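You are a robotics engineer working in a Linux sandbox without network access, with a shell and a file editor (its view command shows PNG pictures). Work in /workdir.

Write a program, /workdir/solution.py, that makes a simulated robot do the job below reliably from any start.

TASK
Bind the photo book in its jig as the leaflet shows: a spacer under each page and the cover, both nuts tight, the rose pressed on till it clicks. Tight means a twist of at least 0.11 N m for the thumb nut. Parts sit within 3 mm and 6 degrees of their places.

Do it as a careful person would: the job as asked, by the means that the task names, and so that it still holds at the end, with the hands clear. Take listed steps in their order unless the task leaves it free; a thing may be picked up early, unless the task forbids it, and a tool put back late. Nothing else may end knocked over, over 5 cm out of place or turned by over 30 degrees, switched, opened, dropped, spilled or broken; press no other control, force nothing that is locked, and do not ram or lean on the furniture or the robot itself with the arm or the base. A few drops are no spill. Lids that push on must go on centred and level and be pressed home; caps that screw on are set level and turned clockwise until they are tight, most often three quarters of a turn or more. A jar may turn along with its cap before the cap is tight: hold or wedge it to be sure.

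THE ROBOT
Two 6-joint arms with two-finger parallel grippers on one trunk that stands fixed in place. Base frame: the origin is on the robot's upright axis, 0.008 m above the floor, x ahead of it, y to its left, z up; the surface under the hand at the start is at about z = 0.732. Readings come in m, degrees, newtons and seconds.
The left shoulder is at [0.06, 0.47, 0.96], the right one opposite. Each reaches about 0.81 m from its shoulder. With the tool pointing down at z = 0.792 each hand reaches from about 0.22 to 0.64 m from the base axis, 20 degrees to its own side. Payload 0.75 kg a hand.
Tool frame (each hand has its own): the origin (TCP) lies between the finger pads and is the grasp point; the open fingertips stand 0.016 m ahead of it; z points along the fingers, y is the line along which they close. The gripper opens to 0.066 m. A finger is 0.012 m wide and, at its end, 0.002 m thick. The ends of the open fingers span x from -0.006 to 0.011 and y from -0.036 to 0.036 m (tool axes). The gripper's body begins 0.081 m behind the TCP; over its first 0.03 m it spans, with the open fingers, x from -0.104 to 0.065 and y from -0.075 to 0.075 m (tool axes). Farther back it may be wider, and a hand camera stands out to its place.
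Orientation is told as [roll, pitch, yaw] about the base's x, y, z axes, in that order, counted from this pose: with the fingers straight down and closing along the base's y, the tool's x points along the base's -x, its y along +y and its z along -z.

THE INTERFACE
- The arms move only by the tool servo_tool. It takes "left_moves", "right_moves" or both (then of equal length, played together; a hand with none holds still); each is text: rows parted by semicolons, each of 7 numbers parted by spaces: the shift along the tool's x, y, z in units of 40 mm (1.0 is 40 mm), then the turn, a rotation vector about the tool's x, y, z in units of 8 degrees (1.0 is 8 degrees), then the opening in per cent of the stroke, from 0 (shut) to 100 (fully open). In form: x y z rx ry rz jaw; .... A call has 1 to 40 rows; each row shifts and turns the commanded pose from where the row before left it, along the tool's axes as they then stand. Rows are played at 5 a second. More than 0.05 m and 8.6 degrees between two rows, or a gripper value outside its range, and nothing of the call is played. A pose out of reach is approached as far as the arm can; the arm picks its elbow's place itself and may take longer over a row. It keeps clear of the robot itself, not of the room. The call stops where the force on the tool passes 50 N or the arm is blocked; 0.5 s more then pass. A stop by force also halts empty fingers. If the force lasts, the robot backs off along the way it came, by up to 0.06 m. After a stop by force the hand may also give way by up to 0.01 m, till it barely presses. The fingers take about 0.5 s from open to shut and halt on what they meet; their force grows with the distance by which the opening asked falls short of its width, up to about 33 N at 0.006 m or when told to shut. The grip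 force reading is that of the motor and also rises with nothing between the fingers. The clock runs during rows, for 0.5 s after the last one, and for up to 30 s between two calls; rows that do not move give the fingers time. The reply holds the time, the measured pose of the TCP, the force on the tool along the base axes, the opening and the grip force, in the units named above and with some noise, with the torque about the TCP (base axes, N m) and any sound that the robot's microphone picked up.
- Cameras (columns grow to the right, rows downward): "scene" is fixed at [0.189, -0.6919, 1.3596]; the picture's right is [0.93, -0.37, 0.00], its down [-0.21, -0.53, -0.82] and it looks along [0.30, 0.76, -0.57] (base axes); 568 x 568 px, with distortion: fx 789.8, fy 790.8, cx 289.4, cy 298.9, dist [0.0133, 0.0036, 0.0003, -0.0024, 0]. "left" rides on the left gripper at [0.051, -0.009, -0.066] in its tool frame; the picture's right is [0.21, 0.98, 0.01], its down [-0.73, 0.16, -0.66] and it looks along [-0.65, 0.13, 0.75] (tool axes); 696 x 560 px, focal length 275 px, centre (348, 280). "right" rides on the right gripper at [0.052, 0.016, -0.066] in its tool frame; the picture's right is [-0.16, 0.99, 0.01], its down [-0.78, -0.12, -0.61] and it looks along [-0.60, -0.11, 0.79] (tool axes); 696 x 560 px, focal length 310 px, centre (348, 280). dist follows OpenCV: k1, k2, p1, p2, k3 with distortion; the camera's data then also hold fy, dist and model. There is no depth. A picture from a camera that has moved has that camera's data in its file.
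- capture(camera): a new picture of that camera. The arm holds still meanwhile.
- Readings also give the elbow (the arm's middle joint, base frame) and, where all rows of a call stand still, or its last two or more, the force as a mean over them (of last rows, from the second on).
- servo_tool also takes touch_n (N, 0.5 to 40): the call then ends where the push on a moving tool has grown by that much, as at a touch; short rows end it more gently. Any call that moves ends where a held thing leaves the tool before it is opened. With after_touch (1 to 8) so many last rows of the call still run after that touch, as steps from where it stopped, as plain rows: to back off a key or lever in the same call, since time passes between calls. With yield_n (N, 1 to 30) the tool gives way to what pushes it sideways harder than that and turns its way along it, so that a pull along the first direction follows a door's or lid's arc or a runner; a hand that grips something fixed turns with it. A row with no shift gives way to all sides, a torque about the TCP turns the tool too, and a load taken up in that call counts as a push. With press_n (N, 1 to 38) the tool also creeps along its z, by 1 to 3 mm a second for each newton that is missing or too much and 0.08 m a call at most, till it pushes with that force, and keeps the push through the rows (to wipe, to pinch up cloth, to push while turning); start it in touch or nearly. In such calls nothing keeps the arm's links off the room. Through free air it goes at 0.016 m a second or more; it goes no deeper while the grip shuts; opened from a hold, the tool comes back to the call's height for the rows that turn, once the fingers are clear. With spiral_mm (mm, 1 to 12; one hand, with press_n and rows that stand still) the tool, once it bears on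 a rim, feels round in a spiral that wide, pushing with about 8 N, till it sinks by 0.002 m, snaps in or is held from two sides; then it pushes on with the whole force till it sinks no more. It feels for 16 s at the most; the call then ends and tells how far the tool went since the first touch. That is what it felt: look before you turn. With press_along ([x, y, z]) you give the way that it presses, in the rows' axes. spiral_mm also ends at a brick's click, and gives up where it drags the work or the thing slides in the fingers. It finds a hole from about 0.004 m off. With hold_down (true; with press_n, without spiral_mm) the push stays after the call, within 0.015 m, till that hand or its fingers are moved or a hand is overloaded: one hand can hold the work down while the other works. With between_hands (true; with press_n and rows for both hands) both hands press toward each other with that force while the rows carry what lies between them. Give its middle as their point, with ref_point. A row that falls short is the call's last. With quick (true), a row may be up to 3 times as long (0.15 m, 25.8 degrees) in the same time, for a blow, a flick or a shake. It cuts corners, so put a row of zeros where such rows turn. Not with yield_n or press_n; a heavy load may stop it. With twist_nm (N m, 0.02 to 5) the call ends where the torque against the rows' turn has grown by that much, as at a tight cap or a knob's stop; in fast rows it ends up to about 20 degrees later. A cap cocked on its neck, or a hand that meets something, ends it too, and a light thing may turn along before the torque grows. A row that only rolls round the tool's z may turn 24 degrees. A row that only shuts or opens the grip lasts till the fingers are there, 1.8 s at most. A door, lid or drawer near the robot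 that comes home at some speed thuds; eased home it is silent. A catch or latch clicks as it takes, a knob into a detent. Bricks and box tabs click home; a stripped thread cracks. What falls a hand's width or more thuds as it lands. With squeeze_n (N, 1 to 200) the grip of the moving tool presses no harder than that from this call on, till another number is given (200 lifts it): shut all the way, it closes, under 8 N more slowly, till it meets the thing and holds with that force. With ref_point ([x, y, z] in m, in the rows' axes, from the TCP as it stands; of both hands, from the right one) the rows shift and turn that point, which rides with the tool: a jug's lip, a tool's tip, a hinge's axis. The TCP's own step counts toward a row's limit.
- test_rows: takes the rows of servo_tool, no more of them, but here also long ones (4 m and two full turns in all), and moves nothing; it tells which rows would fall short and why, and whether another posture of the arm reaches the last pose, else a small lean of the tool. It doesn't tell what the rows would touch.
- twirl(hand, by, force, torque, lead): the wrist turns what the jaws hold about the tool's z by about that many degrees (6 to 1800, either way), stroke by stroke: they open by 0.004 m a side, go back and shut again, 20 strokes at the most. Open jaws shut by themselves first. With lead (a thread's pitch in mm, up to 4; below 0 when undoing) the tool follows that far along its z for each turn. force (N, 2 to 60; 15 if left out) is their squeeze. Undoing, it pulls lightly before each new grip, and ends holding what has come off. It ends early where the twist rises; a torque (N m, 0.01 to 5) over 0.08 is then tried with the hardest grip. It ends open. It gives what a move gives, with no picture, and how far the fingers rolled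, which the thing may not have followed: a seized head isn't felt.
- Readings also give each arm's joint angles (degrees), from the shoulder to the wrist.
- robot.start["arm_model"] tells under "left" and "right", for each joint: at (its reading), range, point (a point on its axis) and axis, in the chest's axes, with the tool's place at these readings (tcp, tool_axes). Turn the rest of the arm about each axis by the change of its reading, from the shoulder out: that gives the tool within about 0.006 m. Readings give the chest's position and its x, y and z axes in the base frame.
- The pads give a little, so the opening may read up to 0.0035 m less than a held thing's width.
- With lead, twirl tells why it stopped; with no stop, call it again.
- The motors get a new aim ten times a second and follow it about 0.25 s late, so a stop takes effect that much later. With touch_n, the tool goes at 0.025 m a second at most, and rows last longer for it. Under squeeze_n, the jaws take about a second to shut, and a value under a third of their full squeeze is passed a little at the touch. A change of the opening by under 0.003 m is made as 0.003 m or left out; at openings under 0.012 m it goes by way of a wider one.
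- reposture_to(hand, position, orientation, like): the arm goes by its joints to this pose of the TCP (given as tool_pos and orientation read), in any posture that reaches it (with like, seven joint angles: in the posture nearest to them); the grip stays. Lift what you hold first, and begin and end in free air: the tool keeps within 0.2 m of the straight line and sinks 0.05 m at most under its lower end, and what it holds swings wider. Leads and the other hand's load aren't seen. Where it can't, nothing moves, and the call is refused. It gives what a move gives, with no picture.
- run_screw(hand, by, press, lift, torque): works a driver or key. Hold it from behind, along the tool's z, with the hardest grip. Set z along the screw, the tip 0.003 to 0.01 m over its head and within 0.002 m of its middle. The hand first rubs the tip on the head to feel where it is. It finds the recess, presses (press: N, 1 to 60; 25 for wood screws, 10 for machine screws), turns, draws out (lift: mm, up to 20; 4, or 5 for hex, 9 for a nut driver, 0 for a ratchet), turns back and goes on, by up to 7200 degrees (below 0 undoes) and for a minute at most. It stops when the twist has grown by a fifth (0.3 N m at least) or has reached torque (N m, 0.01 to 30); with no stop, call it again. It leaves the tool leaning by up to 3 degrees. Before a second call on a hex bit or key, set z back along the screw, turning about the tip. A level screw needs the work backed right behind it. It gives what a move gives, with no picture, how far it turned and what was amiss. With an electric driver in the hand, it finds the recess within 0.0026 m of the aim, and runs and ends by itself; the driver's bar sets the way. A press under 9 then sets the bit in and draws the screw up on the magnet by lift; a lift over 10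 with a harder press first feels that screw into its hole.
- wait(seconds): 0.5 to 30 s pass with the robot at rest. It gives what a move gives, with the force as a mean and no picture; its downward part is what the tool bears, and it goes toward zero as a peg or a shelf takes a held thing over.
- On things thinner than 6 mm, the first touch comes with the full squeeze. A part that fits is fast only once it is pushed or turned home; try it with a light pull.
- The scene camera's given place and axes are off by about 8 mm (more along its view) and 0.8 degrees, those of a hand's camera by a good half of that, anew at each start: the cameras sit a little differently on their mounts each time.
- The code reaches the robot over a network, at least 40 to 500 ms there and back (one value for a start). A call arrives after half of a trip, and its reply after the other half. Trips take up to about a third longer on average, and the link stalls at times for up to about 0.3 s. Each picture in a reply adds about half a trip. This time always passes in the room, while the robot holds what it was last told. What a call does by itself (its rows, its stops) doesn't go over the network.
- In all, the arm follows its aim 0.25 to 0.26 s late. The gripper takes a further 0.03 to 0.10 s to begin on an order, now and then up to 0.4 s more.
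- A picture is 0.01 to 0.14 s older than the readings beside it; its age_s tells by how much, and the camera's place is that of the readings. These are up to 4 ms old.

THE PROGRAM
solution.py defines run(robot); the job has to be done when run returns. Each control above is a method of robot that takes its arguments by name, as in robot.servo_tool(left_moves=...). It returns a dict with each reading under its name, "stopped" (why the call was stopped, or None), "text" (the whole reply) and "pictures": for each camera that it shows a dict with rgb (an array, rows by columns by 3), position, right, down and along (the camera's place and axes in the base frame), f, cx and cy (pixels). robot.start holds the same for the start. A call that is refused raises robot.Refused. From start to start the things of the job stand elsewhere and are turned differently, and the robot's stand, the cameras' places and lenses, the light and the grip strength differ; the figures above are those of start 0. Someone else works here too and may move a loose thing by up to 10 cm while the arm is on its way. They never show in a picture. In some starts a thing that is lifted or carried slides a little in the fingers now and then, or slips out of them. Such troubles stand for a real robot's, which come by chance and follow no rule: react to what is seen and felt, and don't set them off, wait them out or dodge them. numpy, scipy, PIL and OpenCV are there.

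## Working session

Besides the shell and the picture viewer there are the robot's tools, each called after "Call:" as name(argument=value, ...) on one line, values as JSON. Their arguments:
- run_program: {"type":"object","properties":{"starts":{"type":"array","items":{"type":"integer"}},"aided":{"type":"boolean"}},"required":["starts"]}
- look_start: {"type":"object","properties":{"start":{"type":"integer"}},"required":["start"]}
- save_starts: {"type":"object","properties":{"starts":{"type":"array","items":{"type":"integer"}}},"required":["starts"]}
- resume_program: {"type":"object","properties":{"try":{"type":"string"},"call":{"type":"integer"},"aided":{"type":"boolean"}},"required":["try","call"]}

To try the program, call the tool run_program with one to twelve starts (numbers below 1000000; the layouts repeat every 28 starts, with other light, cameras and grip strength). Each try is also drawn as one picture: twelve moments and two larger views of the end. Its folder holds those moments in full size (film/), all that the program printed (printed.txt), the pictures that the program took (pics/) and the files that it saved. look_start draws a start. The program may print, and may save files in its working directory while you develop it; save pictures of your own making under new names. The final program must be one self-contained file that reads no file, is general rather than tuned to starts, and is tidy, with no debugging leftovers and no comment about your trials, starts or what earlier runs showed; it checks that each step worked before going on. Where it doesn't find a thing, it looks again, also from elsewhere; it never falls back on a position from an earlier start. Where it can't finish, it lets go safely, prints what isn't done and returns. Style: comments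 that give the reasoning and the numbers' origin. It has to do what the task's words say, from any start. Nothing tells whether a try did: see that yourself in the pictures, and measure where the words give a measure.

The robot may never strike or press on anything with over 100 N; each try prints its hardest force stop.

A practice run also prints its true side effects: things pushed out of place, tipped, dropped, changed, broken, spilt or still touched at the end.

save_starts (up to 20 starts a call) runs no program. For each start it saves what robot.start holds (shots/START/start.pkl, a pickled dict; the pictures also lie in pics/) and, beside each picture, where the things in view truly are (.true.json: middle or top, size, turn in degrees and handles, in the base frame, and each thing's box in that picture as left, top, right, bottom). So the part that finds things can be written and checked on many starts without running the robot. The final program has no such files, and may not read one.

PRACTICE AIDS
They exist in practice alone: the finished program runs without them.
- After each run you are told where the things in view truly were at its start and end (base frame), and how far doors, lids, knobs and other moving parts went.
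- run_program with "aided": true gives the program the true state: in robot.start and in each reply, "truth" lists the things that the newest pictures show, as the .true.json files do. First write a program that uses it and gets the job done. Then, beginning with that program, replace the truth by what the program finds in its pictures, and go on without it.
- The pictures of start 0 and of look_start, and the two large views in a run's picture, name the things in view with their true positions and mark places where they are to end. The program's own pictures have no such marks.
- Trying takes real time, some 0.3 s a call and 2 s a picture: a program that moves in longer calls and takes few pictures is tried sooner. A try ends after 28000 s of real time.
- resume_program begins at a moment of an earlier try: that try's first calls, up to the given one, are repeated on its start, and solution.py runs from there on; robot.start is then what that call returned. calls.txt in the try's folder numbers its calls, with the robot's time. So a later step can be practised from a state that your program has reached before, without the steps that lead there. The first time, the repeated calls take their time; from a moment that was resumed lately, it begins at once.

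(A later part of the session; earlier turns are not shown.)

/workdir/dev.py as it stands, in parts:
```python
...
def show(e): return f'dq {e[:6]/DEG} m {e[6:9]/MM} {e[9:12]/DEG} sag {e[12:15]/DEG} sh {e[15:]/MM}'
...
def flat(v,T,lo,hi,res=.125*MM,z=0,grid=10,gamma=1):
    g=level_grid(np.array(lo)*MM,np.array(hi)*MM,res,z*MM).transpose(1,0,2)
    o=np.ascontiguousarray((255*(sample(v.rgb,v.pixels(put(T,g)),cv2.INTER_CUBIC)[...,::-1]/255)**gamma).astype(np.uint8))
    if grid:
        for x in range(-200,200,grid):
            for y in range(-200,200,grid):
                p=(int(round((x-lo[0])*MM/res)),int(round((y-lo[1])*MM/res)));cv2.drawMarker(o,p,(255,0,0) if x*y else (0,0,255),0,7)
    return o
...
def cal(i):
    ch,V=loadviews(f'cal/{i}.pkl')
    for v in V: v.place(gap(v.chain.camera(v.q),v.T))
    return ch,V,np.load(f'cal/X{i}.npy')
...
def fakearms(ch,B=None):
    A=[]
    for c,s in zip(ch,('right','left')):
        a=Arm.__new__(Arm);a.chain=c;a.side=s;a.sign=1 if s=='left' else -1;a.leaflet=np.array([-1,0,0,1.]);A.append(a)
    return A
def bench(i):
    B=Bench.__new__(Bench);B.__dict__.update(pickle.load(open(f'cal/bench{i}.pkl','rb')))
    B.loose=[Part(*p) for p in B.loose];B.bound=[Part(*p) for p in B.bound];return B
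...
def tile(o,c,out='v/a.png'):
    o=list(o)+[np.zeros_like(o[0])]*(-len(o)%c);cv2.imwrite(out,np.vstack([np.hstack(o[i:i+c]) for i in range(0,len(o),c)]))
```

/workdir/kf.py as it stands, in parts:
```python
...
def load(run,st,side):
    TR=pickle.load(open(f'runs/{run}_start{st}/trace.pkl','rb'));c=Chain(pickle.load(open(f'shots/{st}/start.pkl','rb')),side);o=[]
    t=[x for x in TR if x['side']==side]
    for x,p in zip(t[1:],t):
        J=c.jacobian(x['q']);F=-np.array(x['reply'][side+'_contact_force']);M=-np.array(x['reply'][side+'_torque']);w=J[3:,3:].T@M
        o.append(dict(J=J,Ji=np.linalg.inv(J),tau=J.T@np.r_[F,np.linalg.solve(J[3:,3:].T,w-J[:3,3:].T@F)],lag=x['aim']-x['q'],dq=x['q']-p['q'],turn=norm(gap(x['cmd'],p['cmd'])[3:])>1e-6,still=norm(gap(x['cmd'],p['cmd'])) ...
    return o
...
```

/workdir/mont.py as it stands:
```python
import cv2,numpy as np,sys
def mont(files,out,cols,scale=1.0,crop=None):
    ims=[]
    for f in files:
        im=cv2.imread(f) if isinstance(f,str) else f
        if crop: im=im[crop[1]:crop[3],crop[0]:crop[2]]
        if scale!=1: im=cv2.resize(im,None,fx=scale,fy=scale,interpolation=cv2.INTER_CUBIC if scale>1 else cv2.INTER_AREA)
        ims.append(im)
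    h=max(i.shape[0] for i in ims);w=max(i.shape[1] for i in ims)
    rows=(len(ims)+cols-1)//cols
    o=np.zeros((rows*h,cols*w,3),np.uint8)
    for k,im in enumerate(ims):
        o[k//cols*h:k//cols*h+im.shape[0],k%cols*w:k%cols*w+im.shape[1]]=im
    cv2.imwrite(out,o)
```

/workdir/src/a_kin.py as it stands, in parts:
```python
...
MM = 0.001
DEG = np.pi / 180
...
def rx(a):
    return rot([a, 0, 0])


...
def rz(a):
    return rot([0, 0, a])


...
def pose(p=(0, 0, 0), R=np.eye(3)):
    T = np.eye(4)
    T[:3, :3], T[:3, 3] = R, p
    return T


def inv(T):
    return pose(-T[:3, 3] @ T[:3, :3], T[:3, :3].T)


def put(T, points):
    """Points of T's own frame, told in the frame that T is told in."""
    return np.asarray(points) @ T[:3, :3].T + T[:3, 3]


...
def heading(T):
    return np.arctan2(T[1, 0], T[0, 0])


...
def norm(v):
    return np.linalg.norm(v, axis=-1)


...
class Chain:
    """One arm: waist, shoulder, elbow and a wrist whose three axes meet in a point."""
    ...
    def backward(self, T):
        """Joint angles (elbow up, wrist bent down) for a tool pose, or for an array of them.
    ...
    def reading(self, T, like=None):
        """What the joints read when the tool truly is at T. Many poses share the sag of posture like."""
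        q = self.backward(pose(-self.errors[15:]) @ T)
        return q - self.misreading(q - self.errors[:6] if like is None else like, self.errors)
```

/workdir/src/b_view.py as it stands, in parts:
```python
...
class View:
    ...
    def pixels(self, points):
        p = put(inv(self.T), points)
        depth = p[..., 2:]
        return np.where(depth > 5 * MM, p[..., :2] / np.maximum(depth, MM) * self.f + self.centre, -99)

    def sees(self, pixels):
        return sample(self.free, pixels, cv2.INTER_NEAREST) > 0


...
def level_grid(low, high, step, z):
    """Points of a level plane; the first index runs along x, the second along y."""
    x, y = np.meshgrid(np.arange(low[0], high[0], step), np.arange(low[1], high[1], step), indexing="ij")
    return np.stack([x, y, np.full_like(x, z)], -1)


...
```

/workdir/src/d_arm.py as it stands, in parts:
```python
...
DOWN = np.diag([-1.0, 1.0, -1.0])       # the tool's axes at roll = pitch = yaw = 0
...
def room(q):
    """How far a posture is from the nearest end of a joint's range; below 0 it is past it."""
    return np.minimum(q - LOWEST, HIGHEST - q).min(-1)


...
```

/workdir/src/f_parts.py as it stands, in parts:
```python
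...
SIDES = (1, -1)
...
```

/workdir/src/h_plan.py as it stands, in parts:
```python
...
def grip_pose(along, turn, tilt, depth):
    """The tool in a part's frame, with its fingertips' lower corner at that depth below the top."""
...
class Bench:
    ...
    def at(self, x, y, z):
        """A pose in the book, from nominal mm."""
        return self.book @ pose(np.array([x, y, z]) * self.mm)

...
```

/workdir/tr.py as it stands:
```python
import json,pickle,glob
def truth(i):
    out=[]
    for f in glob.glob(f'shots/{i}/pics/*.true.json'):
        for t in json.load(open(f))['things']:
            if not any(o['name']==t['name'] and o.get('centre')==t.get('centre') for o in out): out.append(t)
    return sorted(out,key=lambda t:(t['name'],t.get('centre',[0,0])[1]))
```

View /workdir/v/a.png

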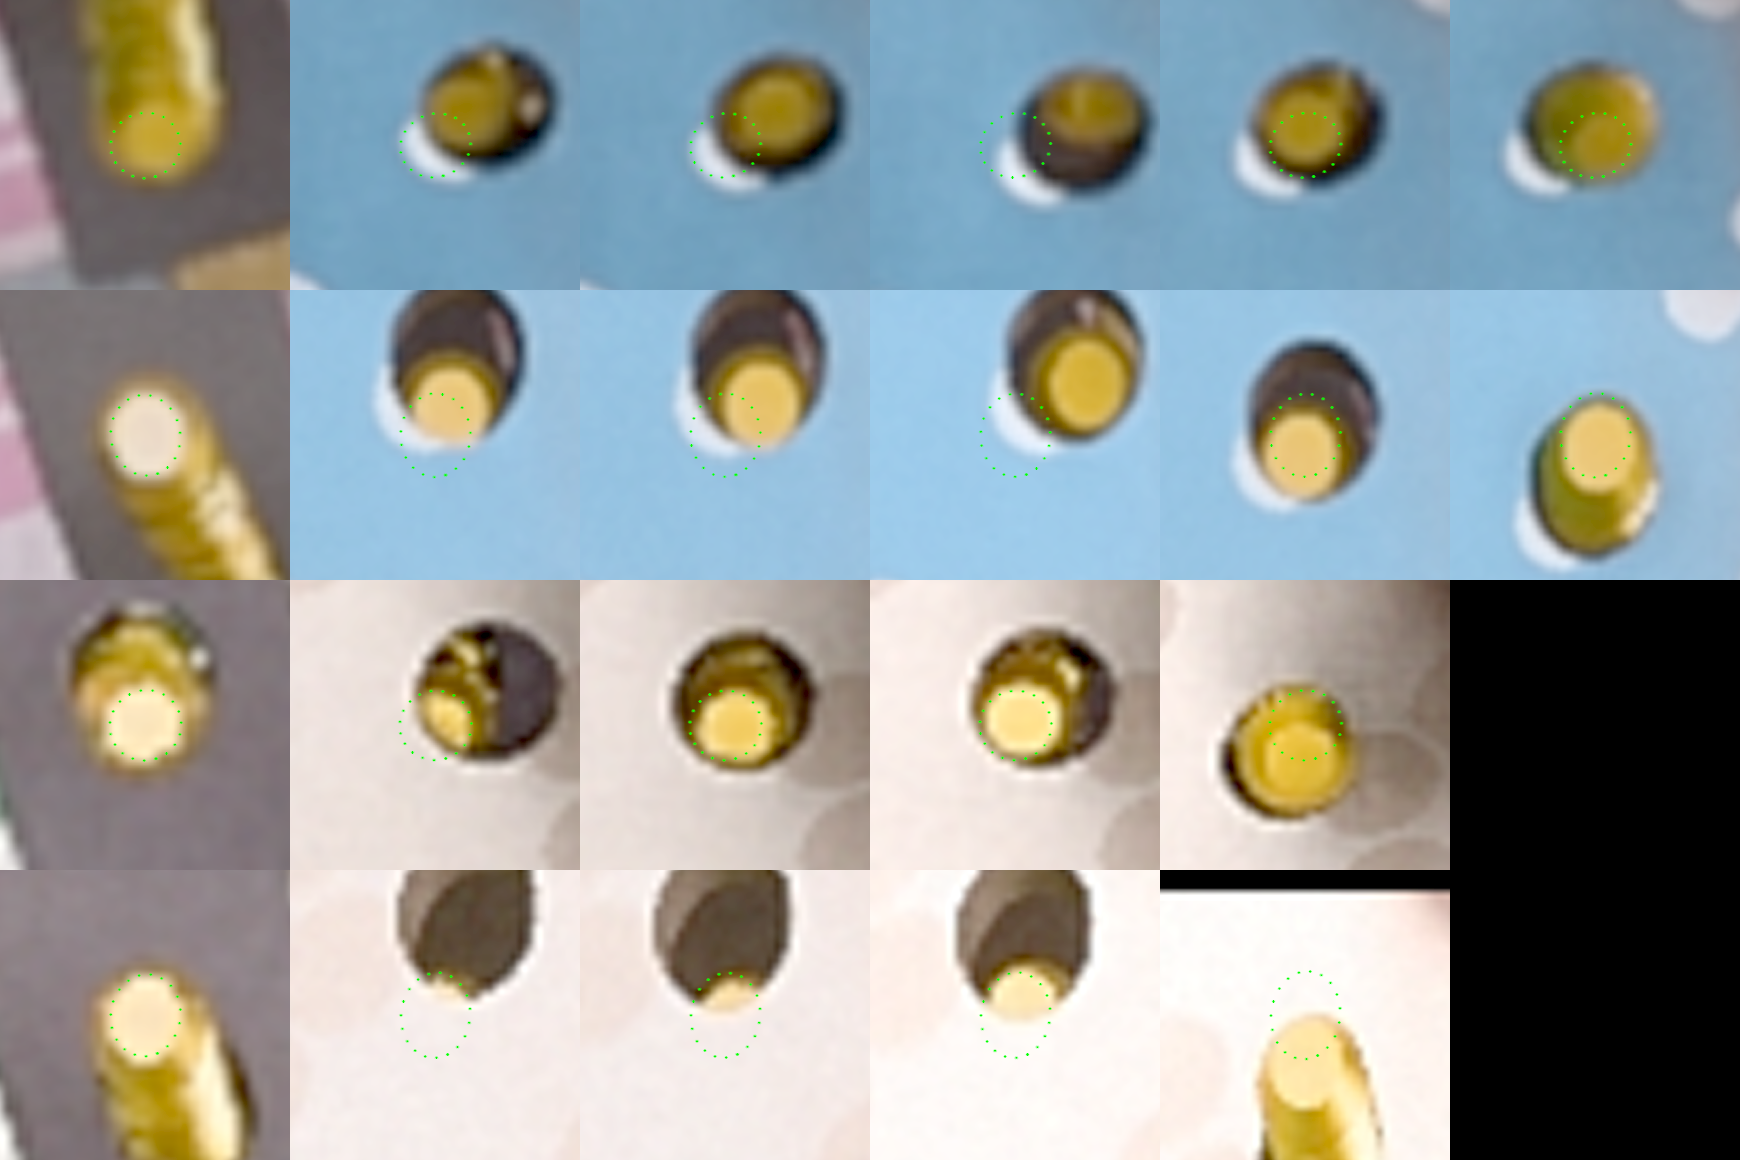

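```bash
cd /workdir && cat t4.py; cat > t5.py <<'EOF'
from dev import *
for i in range(18):
    B=bench(i);st=pickle.load(open(f'shots/{i}/start.pkl','rb'));ch=[Chain(st,s) for s in('right','left')]
    for c,e in zip(ch,B.errors): c.errors=e
    A=fakearms(ch);out=''
    for s in SIDES:
        N=pose(B.at(36*s,20,47)[:3,3]);best=[]
        for t in range(0,40,5):
            G=grip_pose(0,0,t*DEG,9*MM);tools=np.array([N@pose(R=rz(y*DEG))@G for y in range(0,720,5)]);r=0
            for a in A:
                ok=room(a.chain.reading(tools,a.chain.backward(pose([.45,.1*a.sign,.75],DOWN))))>1.5*DEG
                l,n=ndimage.label(ok);r=max(r,np.bincount(l)[1:].max()*5-5 if n else 0)
            best.append(int(r))
        out+='  %.3f %-42s'%(min(norm((N[:3,3]-c.shoulder)[:2]) for c in ch),best)
    print('%2d'%i,out)
EOF
python3 t5.py
```

```text
from dev import *
for i in map(int,sys.argv[1:]):
    ch,V=loadviews(f'cal/{i}.pkl');t=time.time();B=bench(i);A=fakearms(ch);o=f'{i:2d} {len(B.loose)} %.0fs'%(time.time()-t)
    #pickle.dump(dict(B.__dict__,loose=[(p.name,p.T) for p in B.loose],bound=[(p.name,p.T) for p in B.bound],errors=[c.errors for c in ch]),open(f'cal/bench{i}.pkl','wb'))
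    im=cv2.applyColorMap(np.clip(B.spare/MM*4+(B.spare>0)*60,0,255).astype(np.uint8),cv2.COLORMAP_BONE);t=time.time()
    def box(T,k,c):
        h=WIDTH[k]/2;l=h if k in ROUND else 55;cv2.polylines(im,[((put(T,np.array([[l,h,0],[l,-h,0],[-l,-h,0],[-l,h,0]])*B.mm)-B.grid[0,0])/.002)[:,1::-1].round().astype(np.int32)],True,c)
    for p in B.loose: box(p.T,p.kind,(0,255,0))
    for name in ['spacer','pink','spacer','blue','spacer','yellow','spacer','green','spacer','cover','nut','nut','rose']:
        k=kind_of(name);goal=B.at(36*(-1)**len(B.bound) if k=='nut' else 0,{'spacer':20,'nut':20,'rose':-8}.get(k,0),B.height+THICKNESS[k]);o+=' '+name[0]
        for n in range(4):
            ms=[Move(B,A,p,goal,np.random.default_rng(0)) for p in B.loose if p.name==name]
            if not ms: o+='?';break
            m=min(ms,key=lambda m:m.cost);o+='%s%.0f'%(m.arm.side[0].upper(),m.cost)
            if m.stop and m.cost<NEVER: m.part.T=m.to@m.twin;box(m.to,k,(0,0,255));o+='>'
            else: B.loose.remove(m.part);break
        B.bound.append(Part(name,goal))
    print(o,'%.0fs'%(time.time()-t),flush=True);im=np.ascontiguousarray(im[::-1,::-1]);cv2.putText(im,str(i),(5,25),0,.9,(0,0,255),2);cv2.imwrite(f'v/p{i}.png',im[:,40:420])
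 0   0.594 [155, 85, 85, 80, 80, 75, 75, 75]           0.638 [0, 0, 0, 30, 40, 50, 50, 55]             
 1   0.648 [0, 0, 0, 10, 30, 40, 50, 50]               0.596 [105, 85, 80, 80, 75, 75, 75, 80]         
 2   0.648 [0, 0, 0, 15, 35, 40, 45, 50]               0.599 [75, 75, 75, 75, 75, 75, 75, 75]          
 3   0.608 [0, 55, 65, 70, 70, 70, 70, 70]             0.592 [335, 95, 85, 80, 80, 80, 80, 75]         
 4   0.570 [335, 335, 120, 110, 100, 95, 90, 80]       0.608 [0, 45, 60, 65, 70, 70, 70, 70]           
 5   0.624 [0, 0, 35, 50, 55, 60, 60, 65]              0.587 [340, 110, 95, 90, 85, 85, 80, 80]        
 6   0.634 [0, 0, 5, 35, 45, 50, 55, 60]               0.634 [0, 0, 5, 35, 45, 50, 55, 55]             
 7   0.610 [0, 45, 65, 70, 70, 70, 70, 70]             0.559 [335, 335, 340, 125, 110, 105, 95, 85]    
 8   0.662 [0, 0, 0, 0, 15, 30, 40, 45]                0.657 [0, 0, 0, 0, 25, 35, 40, 45]              
 9   0.591 [340, 100, 85, 85, 80, 80, 80, 80]          0.635 [0, 0, 5, 35, 45, 50, 55, 60]             
10   0.571 [340, 340, 125, 105, 95, 95, 90, 80]        0.618 [0, 10, 45, 55, 60, 65, 65, 65]           
11   0.543 [335, 340, 340, 160, 130, 115, 110, 95]     0.586 [335, 110, 95, 90, 85, 85, 80, 80]        
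12   0.655 [0, 0, 0, 0, 25, 40, 45, 45]                0.608 [0, 50, 60, 65, 65, 70, 70, 70]           
13   0.544 [335, 335, 340, 160, 125, 115, 110, 90]     0.593 [335, 90, 85, 80, 80, 80, 75, 80]         
14   0.597 [340, 90, 80, 80, 80, 75, 75, 75]           0.598 [100, 80, 75, 75, 80, 75, 75, 75]         
15   0.529 [340, 340, 340, 340, 150, 125, 120, 95]     0.579 [340, 155, 110, 100, 90, 85, 85, 80]      
16   0.669 [0, 0, 0, 0, 0, 25, 35, 40]                 0.632 [0, 0, 15, 40, 45, 55, 55, 60]            
17   0.589 [335, 100, 90, 85, 80, 80, 80, 80]          0.539 [340, 340, 340, 340, 130, 115, 110, 95]   
```

```bash
cd /workdir && cat > t6.py <<'EOF'
from dev import *
i=11;B=bench(i);st=pickle.load(open(f'shots/{i}/start.pkl','rb'));c=Chain(st,'right');c.errors=B.errors[0];print(c.hand,c.upper,c.fore,c.shoulder,show(c.errors))
N=pose(B.at(36,20,47)[:3,3]);print(N[:3,3]);G=grip_pose(0,0,25*DEG,9*MM)
for y in range(0,360,20): print(y,c.reading(N@pose(R=rz(y*DEG))@G)/DEG)
print(st['arm_model']['right']['range'])
EOF
python3 t6.py
```

```text
0.19971947826909092 0.30581154329863264 0.3000060181052975 [ 0.06 -0.47  0.96] dq [ 0.85 -0.33  0.37 -1.82 -2.64 -0.3 ] m [ 2.23  0.4  -1.8 ] [-0.26 -0.05 -0.  ] sag [ 0.33 -0.59 -0.36] sh [-0.62  0.35 -2.57]
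[ 0.53 -0.19  0.79]
0 [ 25.72  77.05  11.09  13.75 116.58  29.59]
20 [ 28.45  77.08  11.09   6.19 119.03  10.69]
40 [ 31.3   77.08  11.09  -1.88 119.13  -8.48]
60 [ 34.04  77.06  11.09  -9.52 116.88 -27.42]
80 [ 36.47  77.    11.09 -15.9  112.48 -45.78]
100 [ 38.35  60.86  43.56 -19.82  91.09 -57.42]
120 [ 39.42  52.78  59.7  -23.82  76.51 -70.79]
140 [ 39.44  46.31  72.56 -26.93  62.59 -85.02]
160 [  38.2    41.18   82.71  -28.06   49.31 -101.65]
180 [  35.68   37.52   89.92  -24.32   37.46 -123.87]
200 [  32.14   35.57   93.76  -10.38   29.37 -156.96]
220 [ 28.18  35.49  93.92  12.26  28.99 160.95]
240 [ 24.57  37.29  90.38  27.26  36.58 126.76]
260 [ 21.95  40.81  83.44  31.63  48.23 103.85]
280 [20.6  45.82 73.52 30.77 61.44 86.9 ]
300 [20.52 52.18 60.9  27.76 75.31 72.54]
320 [21.51 60.08 45.11 23.82 89.8  59.14]
340 [ 23.33  73.23  18.7   19.63 108.37  46.65]
[[-175.0, 175.0], [-104.0, 70.0], [0.0, 0.0], [2.0, 178.0], [-175.0, 175.0], [-105.0, 126.0], [-175.0, 175.0]]
```

```bash
cd /workdir && cat > t6.py <<'EOF'
from dev import *
from tr import truth
o=[]
for i in range(18):
    L=[t for t in truth(i) if 'leaflet' in t['name']];B=bench(i)
    print(i,B.book[:3,3],'%.0f'%(heading(B.book)/DEG),[(t['name'],np.round(put(inv(B.book),t['centre']),3).tolist(),t['size'],t['yaw']) for t in L])
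EOF
python3 t6.py
```

```text
0 [ 0.48 -0.04  0.74] -86 []
1 [0.48 0.03 0.75] -84 []
2 [0.49 0.04 0.75] -89 []
3 [0.45 0.01 0.73] -92 []
4 [ 0.44 -0.03  0.73] -88 []
5 [0.46 0.02 0.75] -86 []
6 [0.5  0.   0.75] -91 []
7 [0.48 0.08 0.75] -84 []
8 [0.54 0.   0.74] -88 []
9 [ 0.48 -0.04  0.75] -84 []
10 [ 0.52 -0.12  0.73] -95 []
11 [ 0.51 -0.15  0.74] -95 []
12 [0.51 0.05 0.75] -89 []
13 [ 0.41 -0.04  0.74] -86 []
14 [0.45 0.   0.74] -95 []
15 [ 0.46 -0.11  0.73] -95 []
16 [0.52 0.02 0.74] -84 []
17 [0.44 0.07 0.74] -86 []
```

```bash
cd /workdir && cat > t6.py <<'EOF'
from dev import *
o=[]
for i in (4,2,11):
    ch,V,X=cal(i);B=bench(i)
    L=B.book@pose([-.07,.274,.131],rx(68*DEG))
    g=level_grid([-.23,-.15],[.23,.15],.01,0)
    V.sort(key=lambda v:-v.sees(v.pixels(put(L,g))).mean())
    for v in V[:3]: o.append(flat(v,L,[-230,-150],[230,150],.75*MM,grid=0)[::-1])
tile(o,3)
EOF
python3 t6.py
```

```text
(no output)
```

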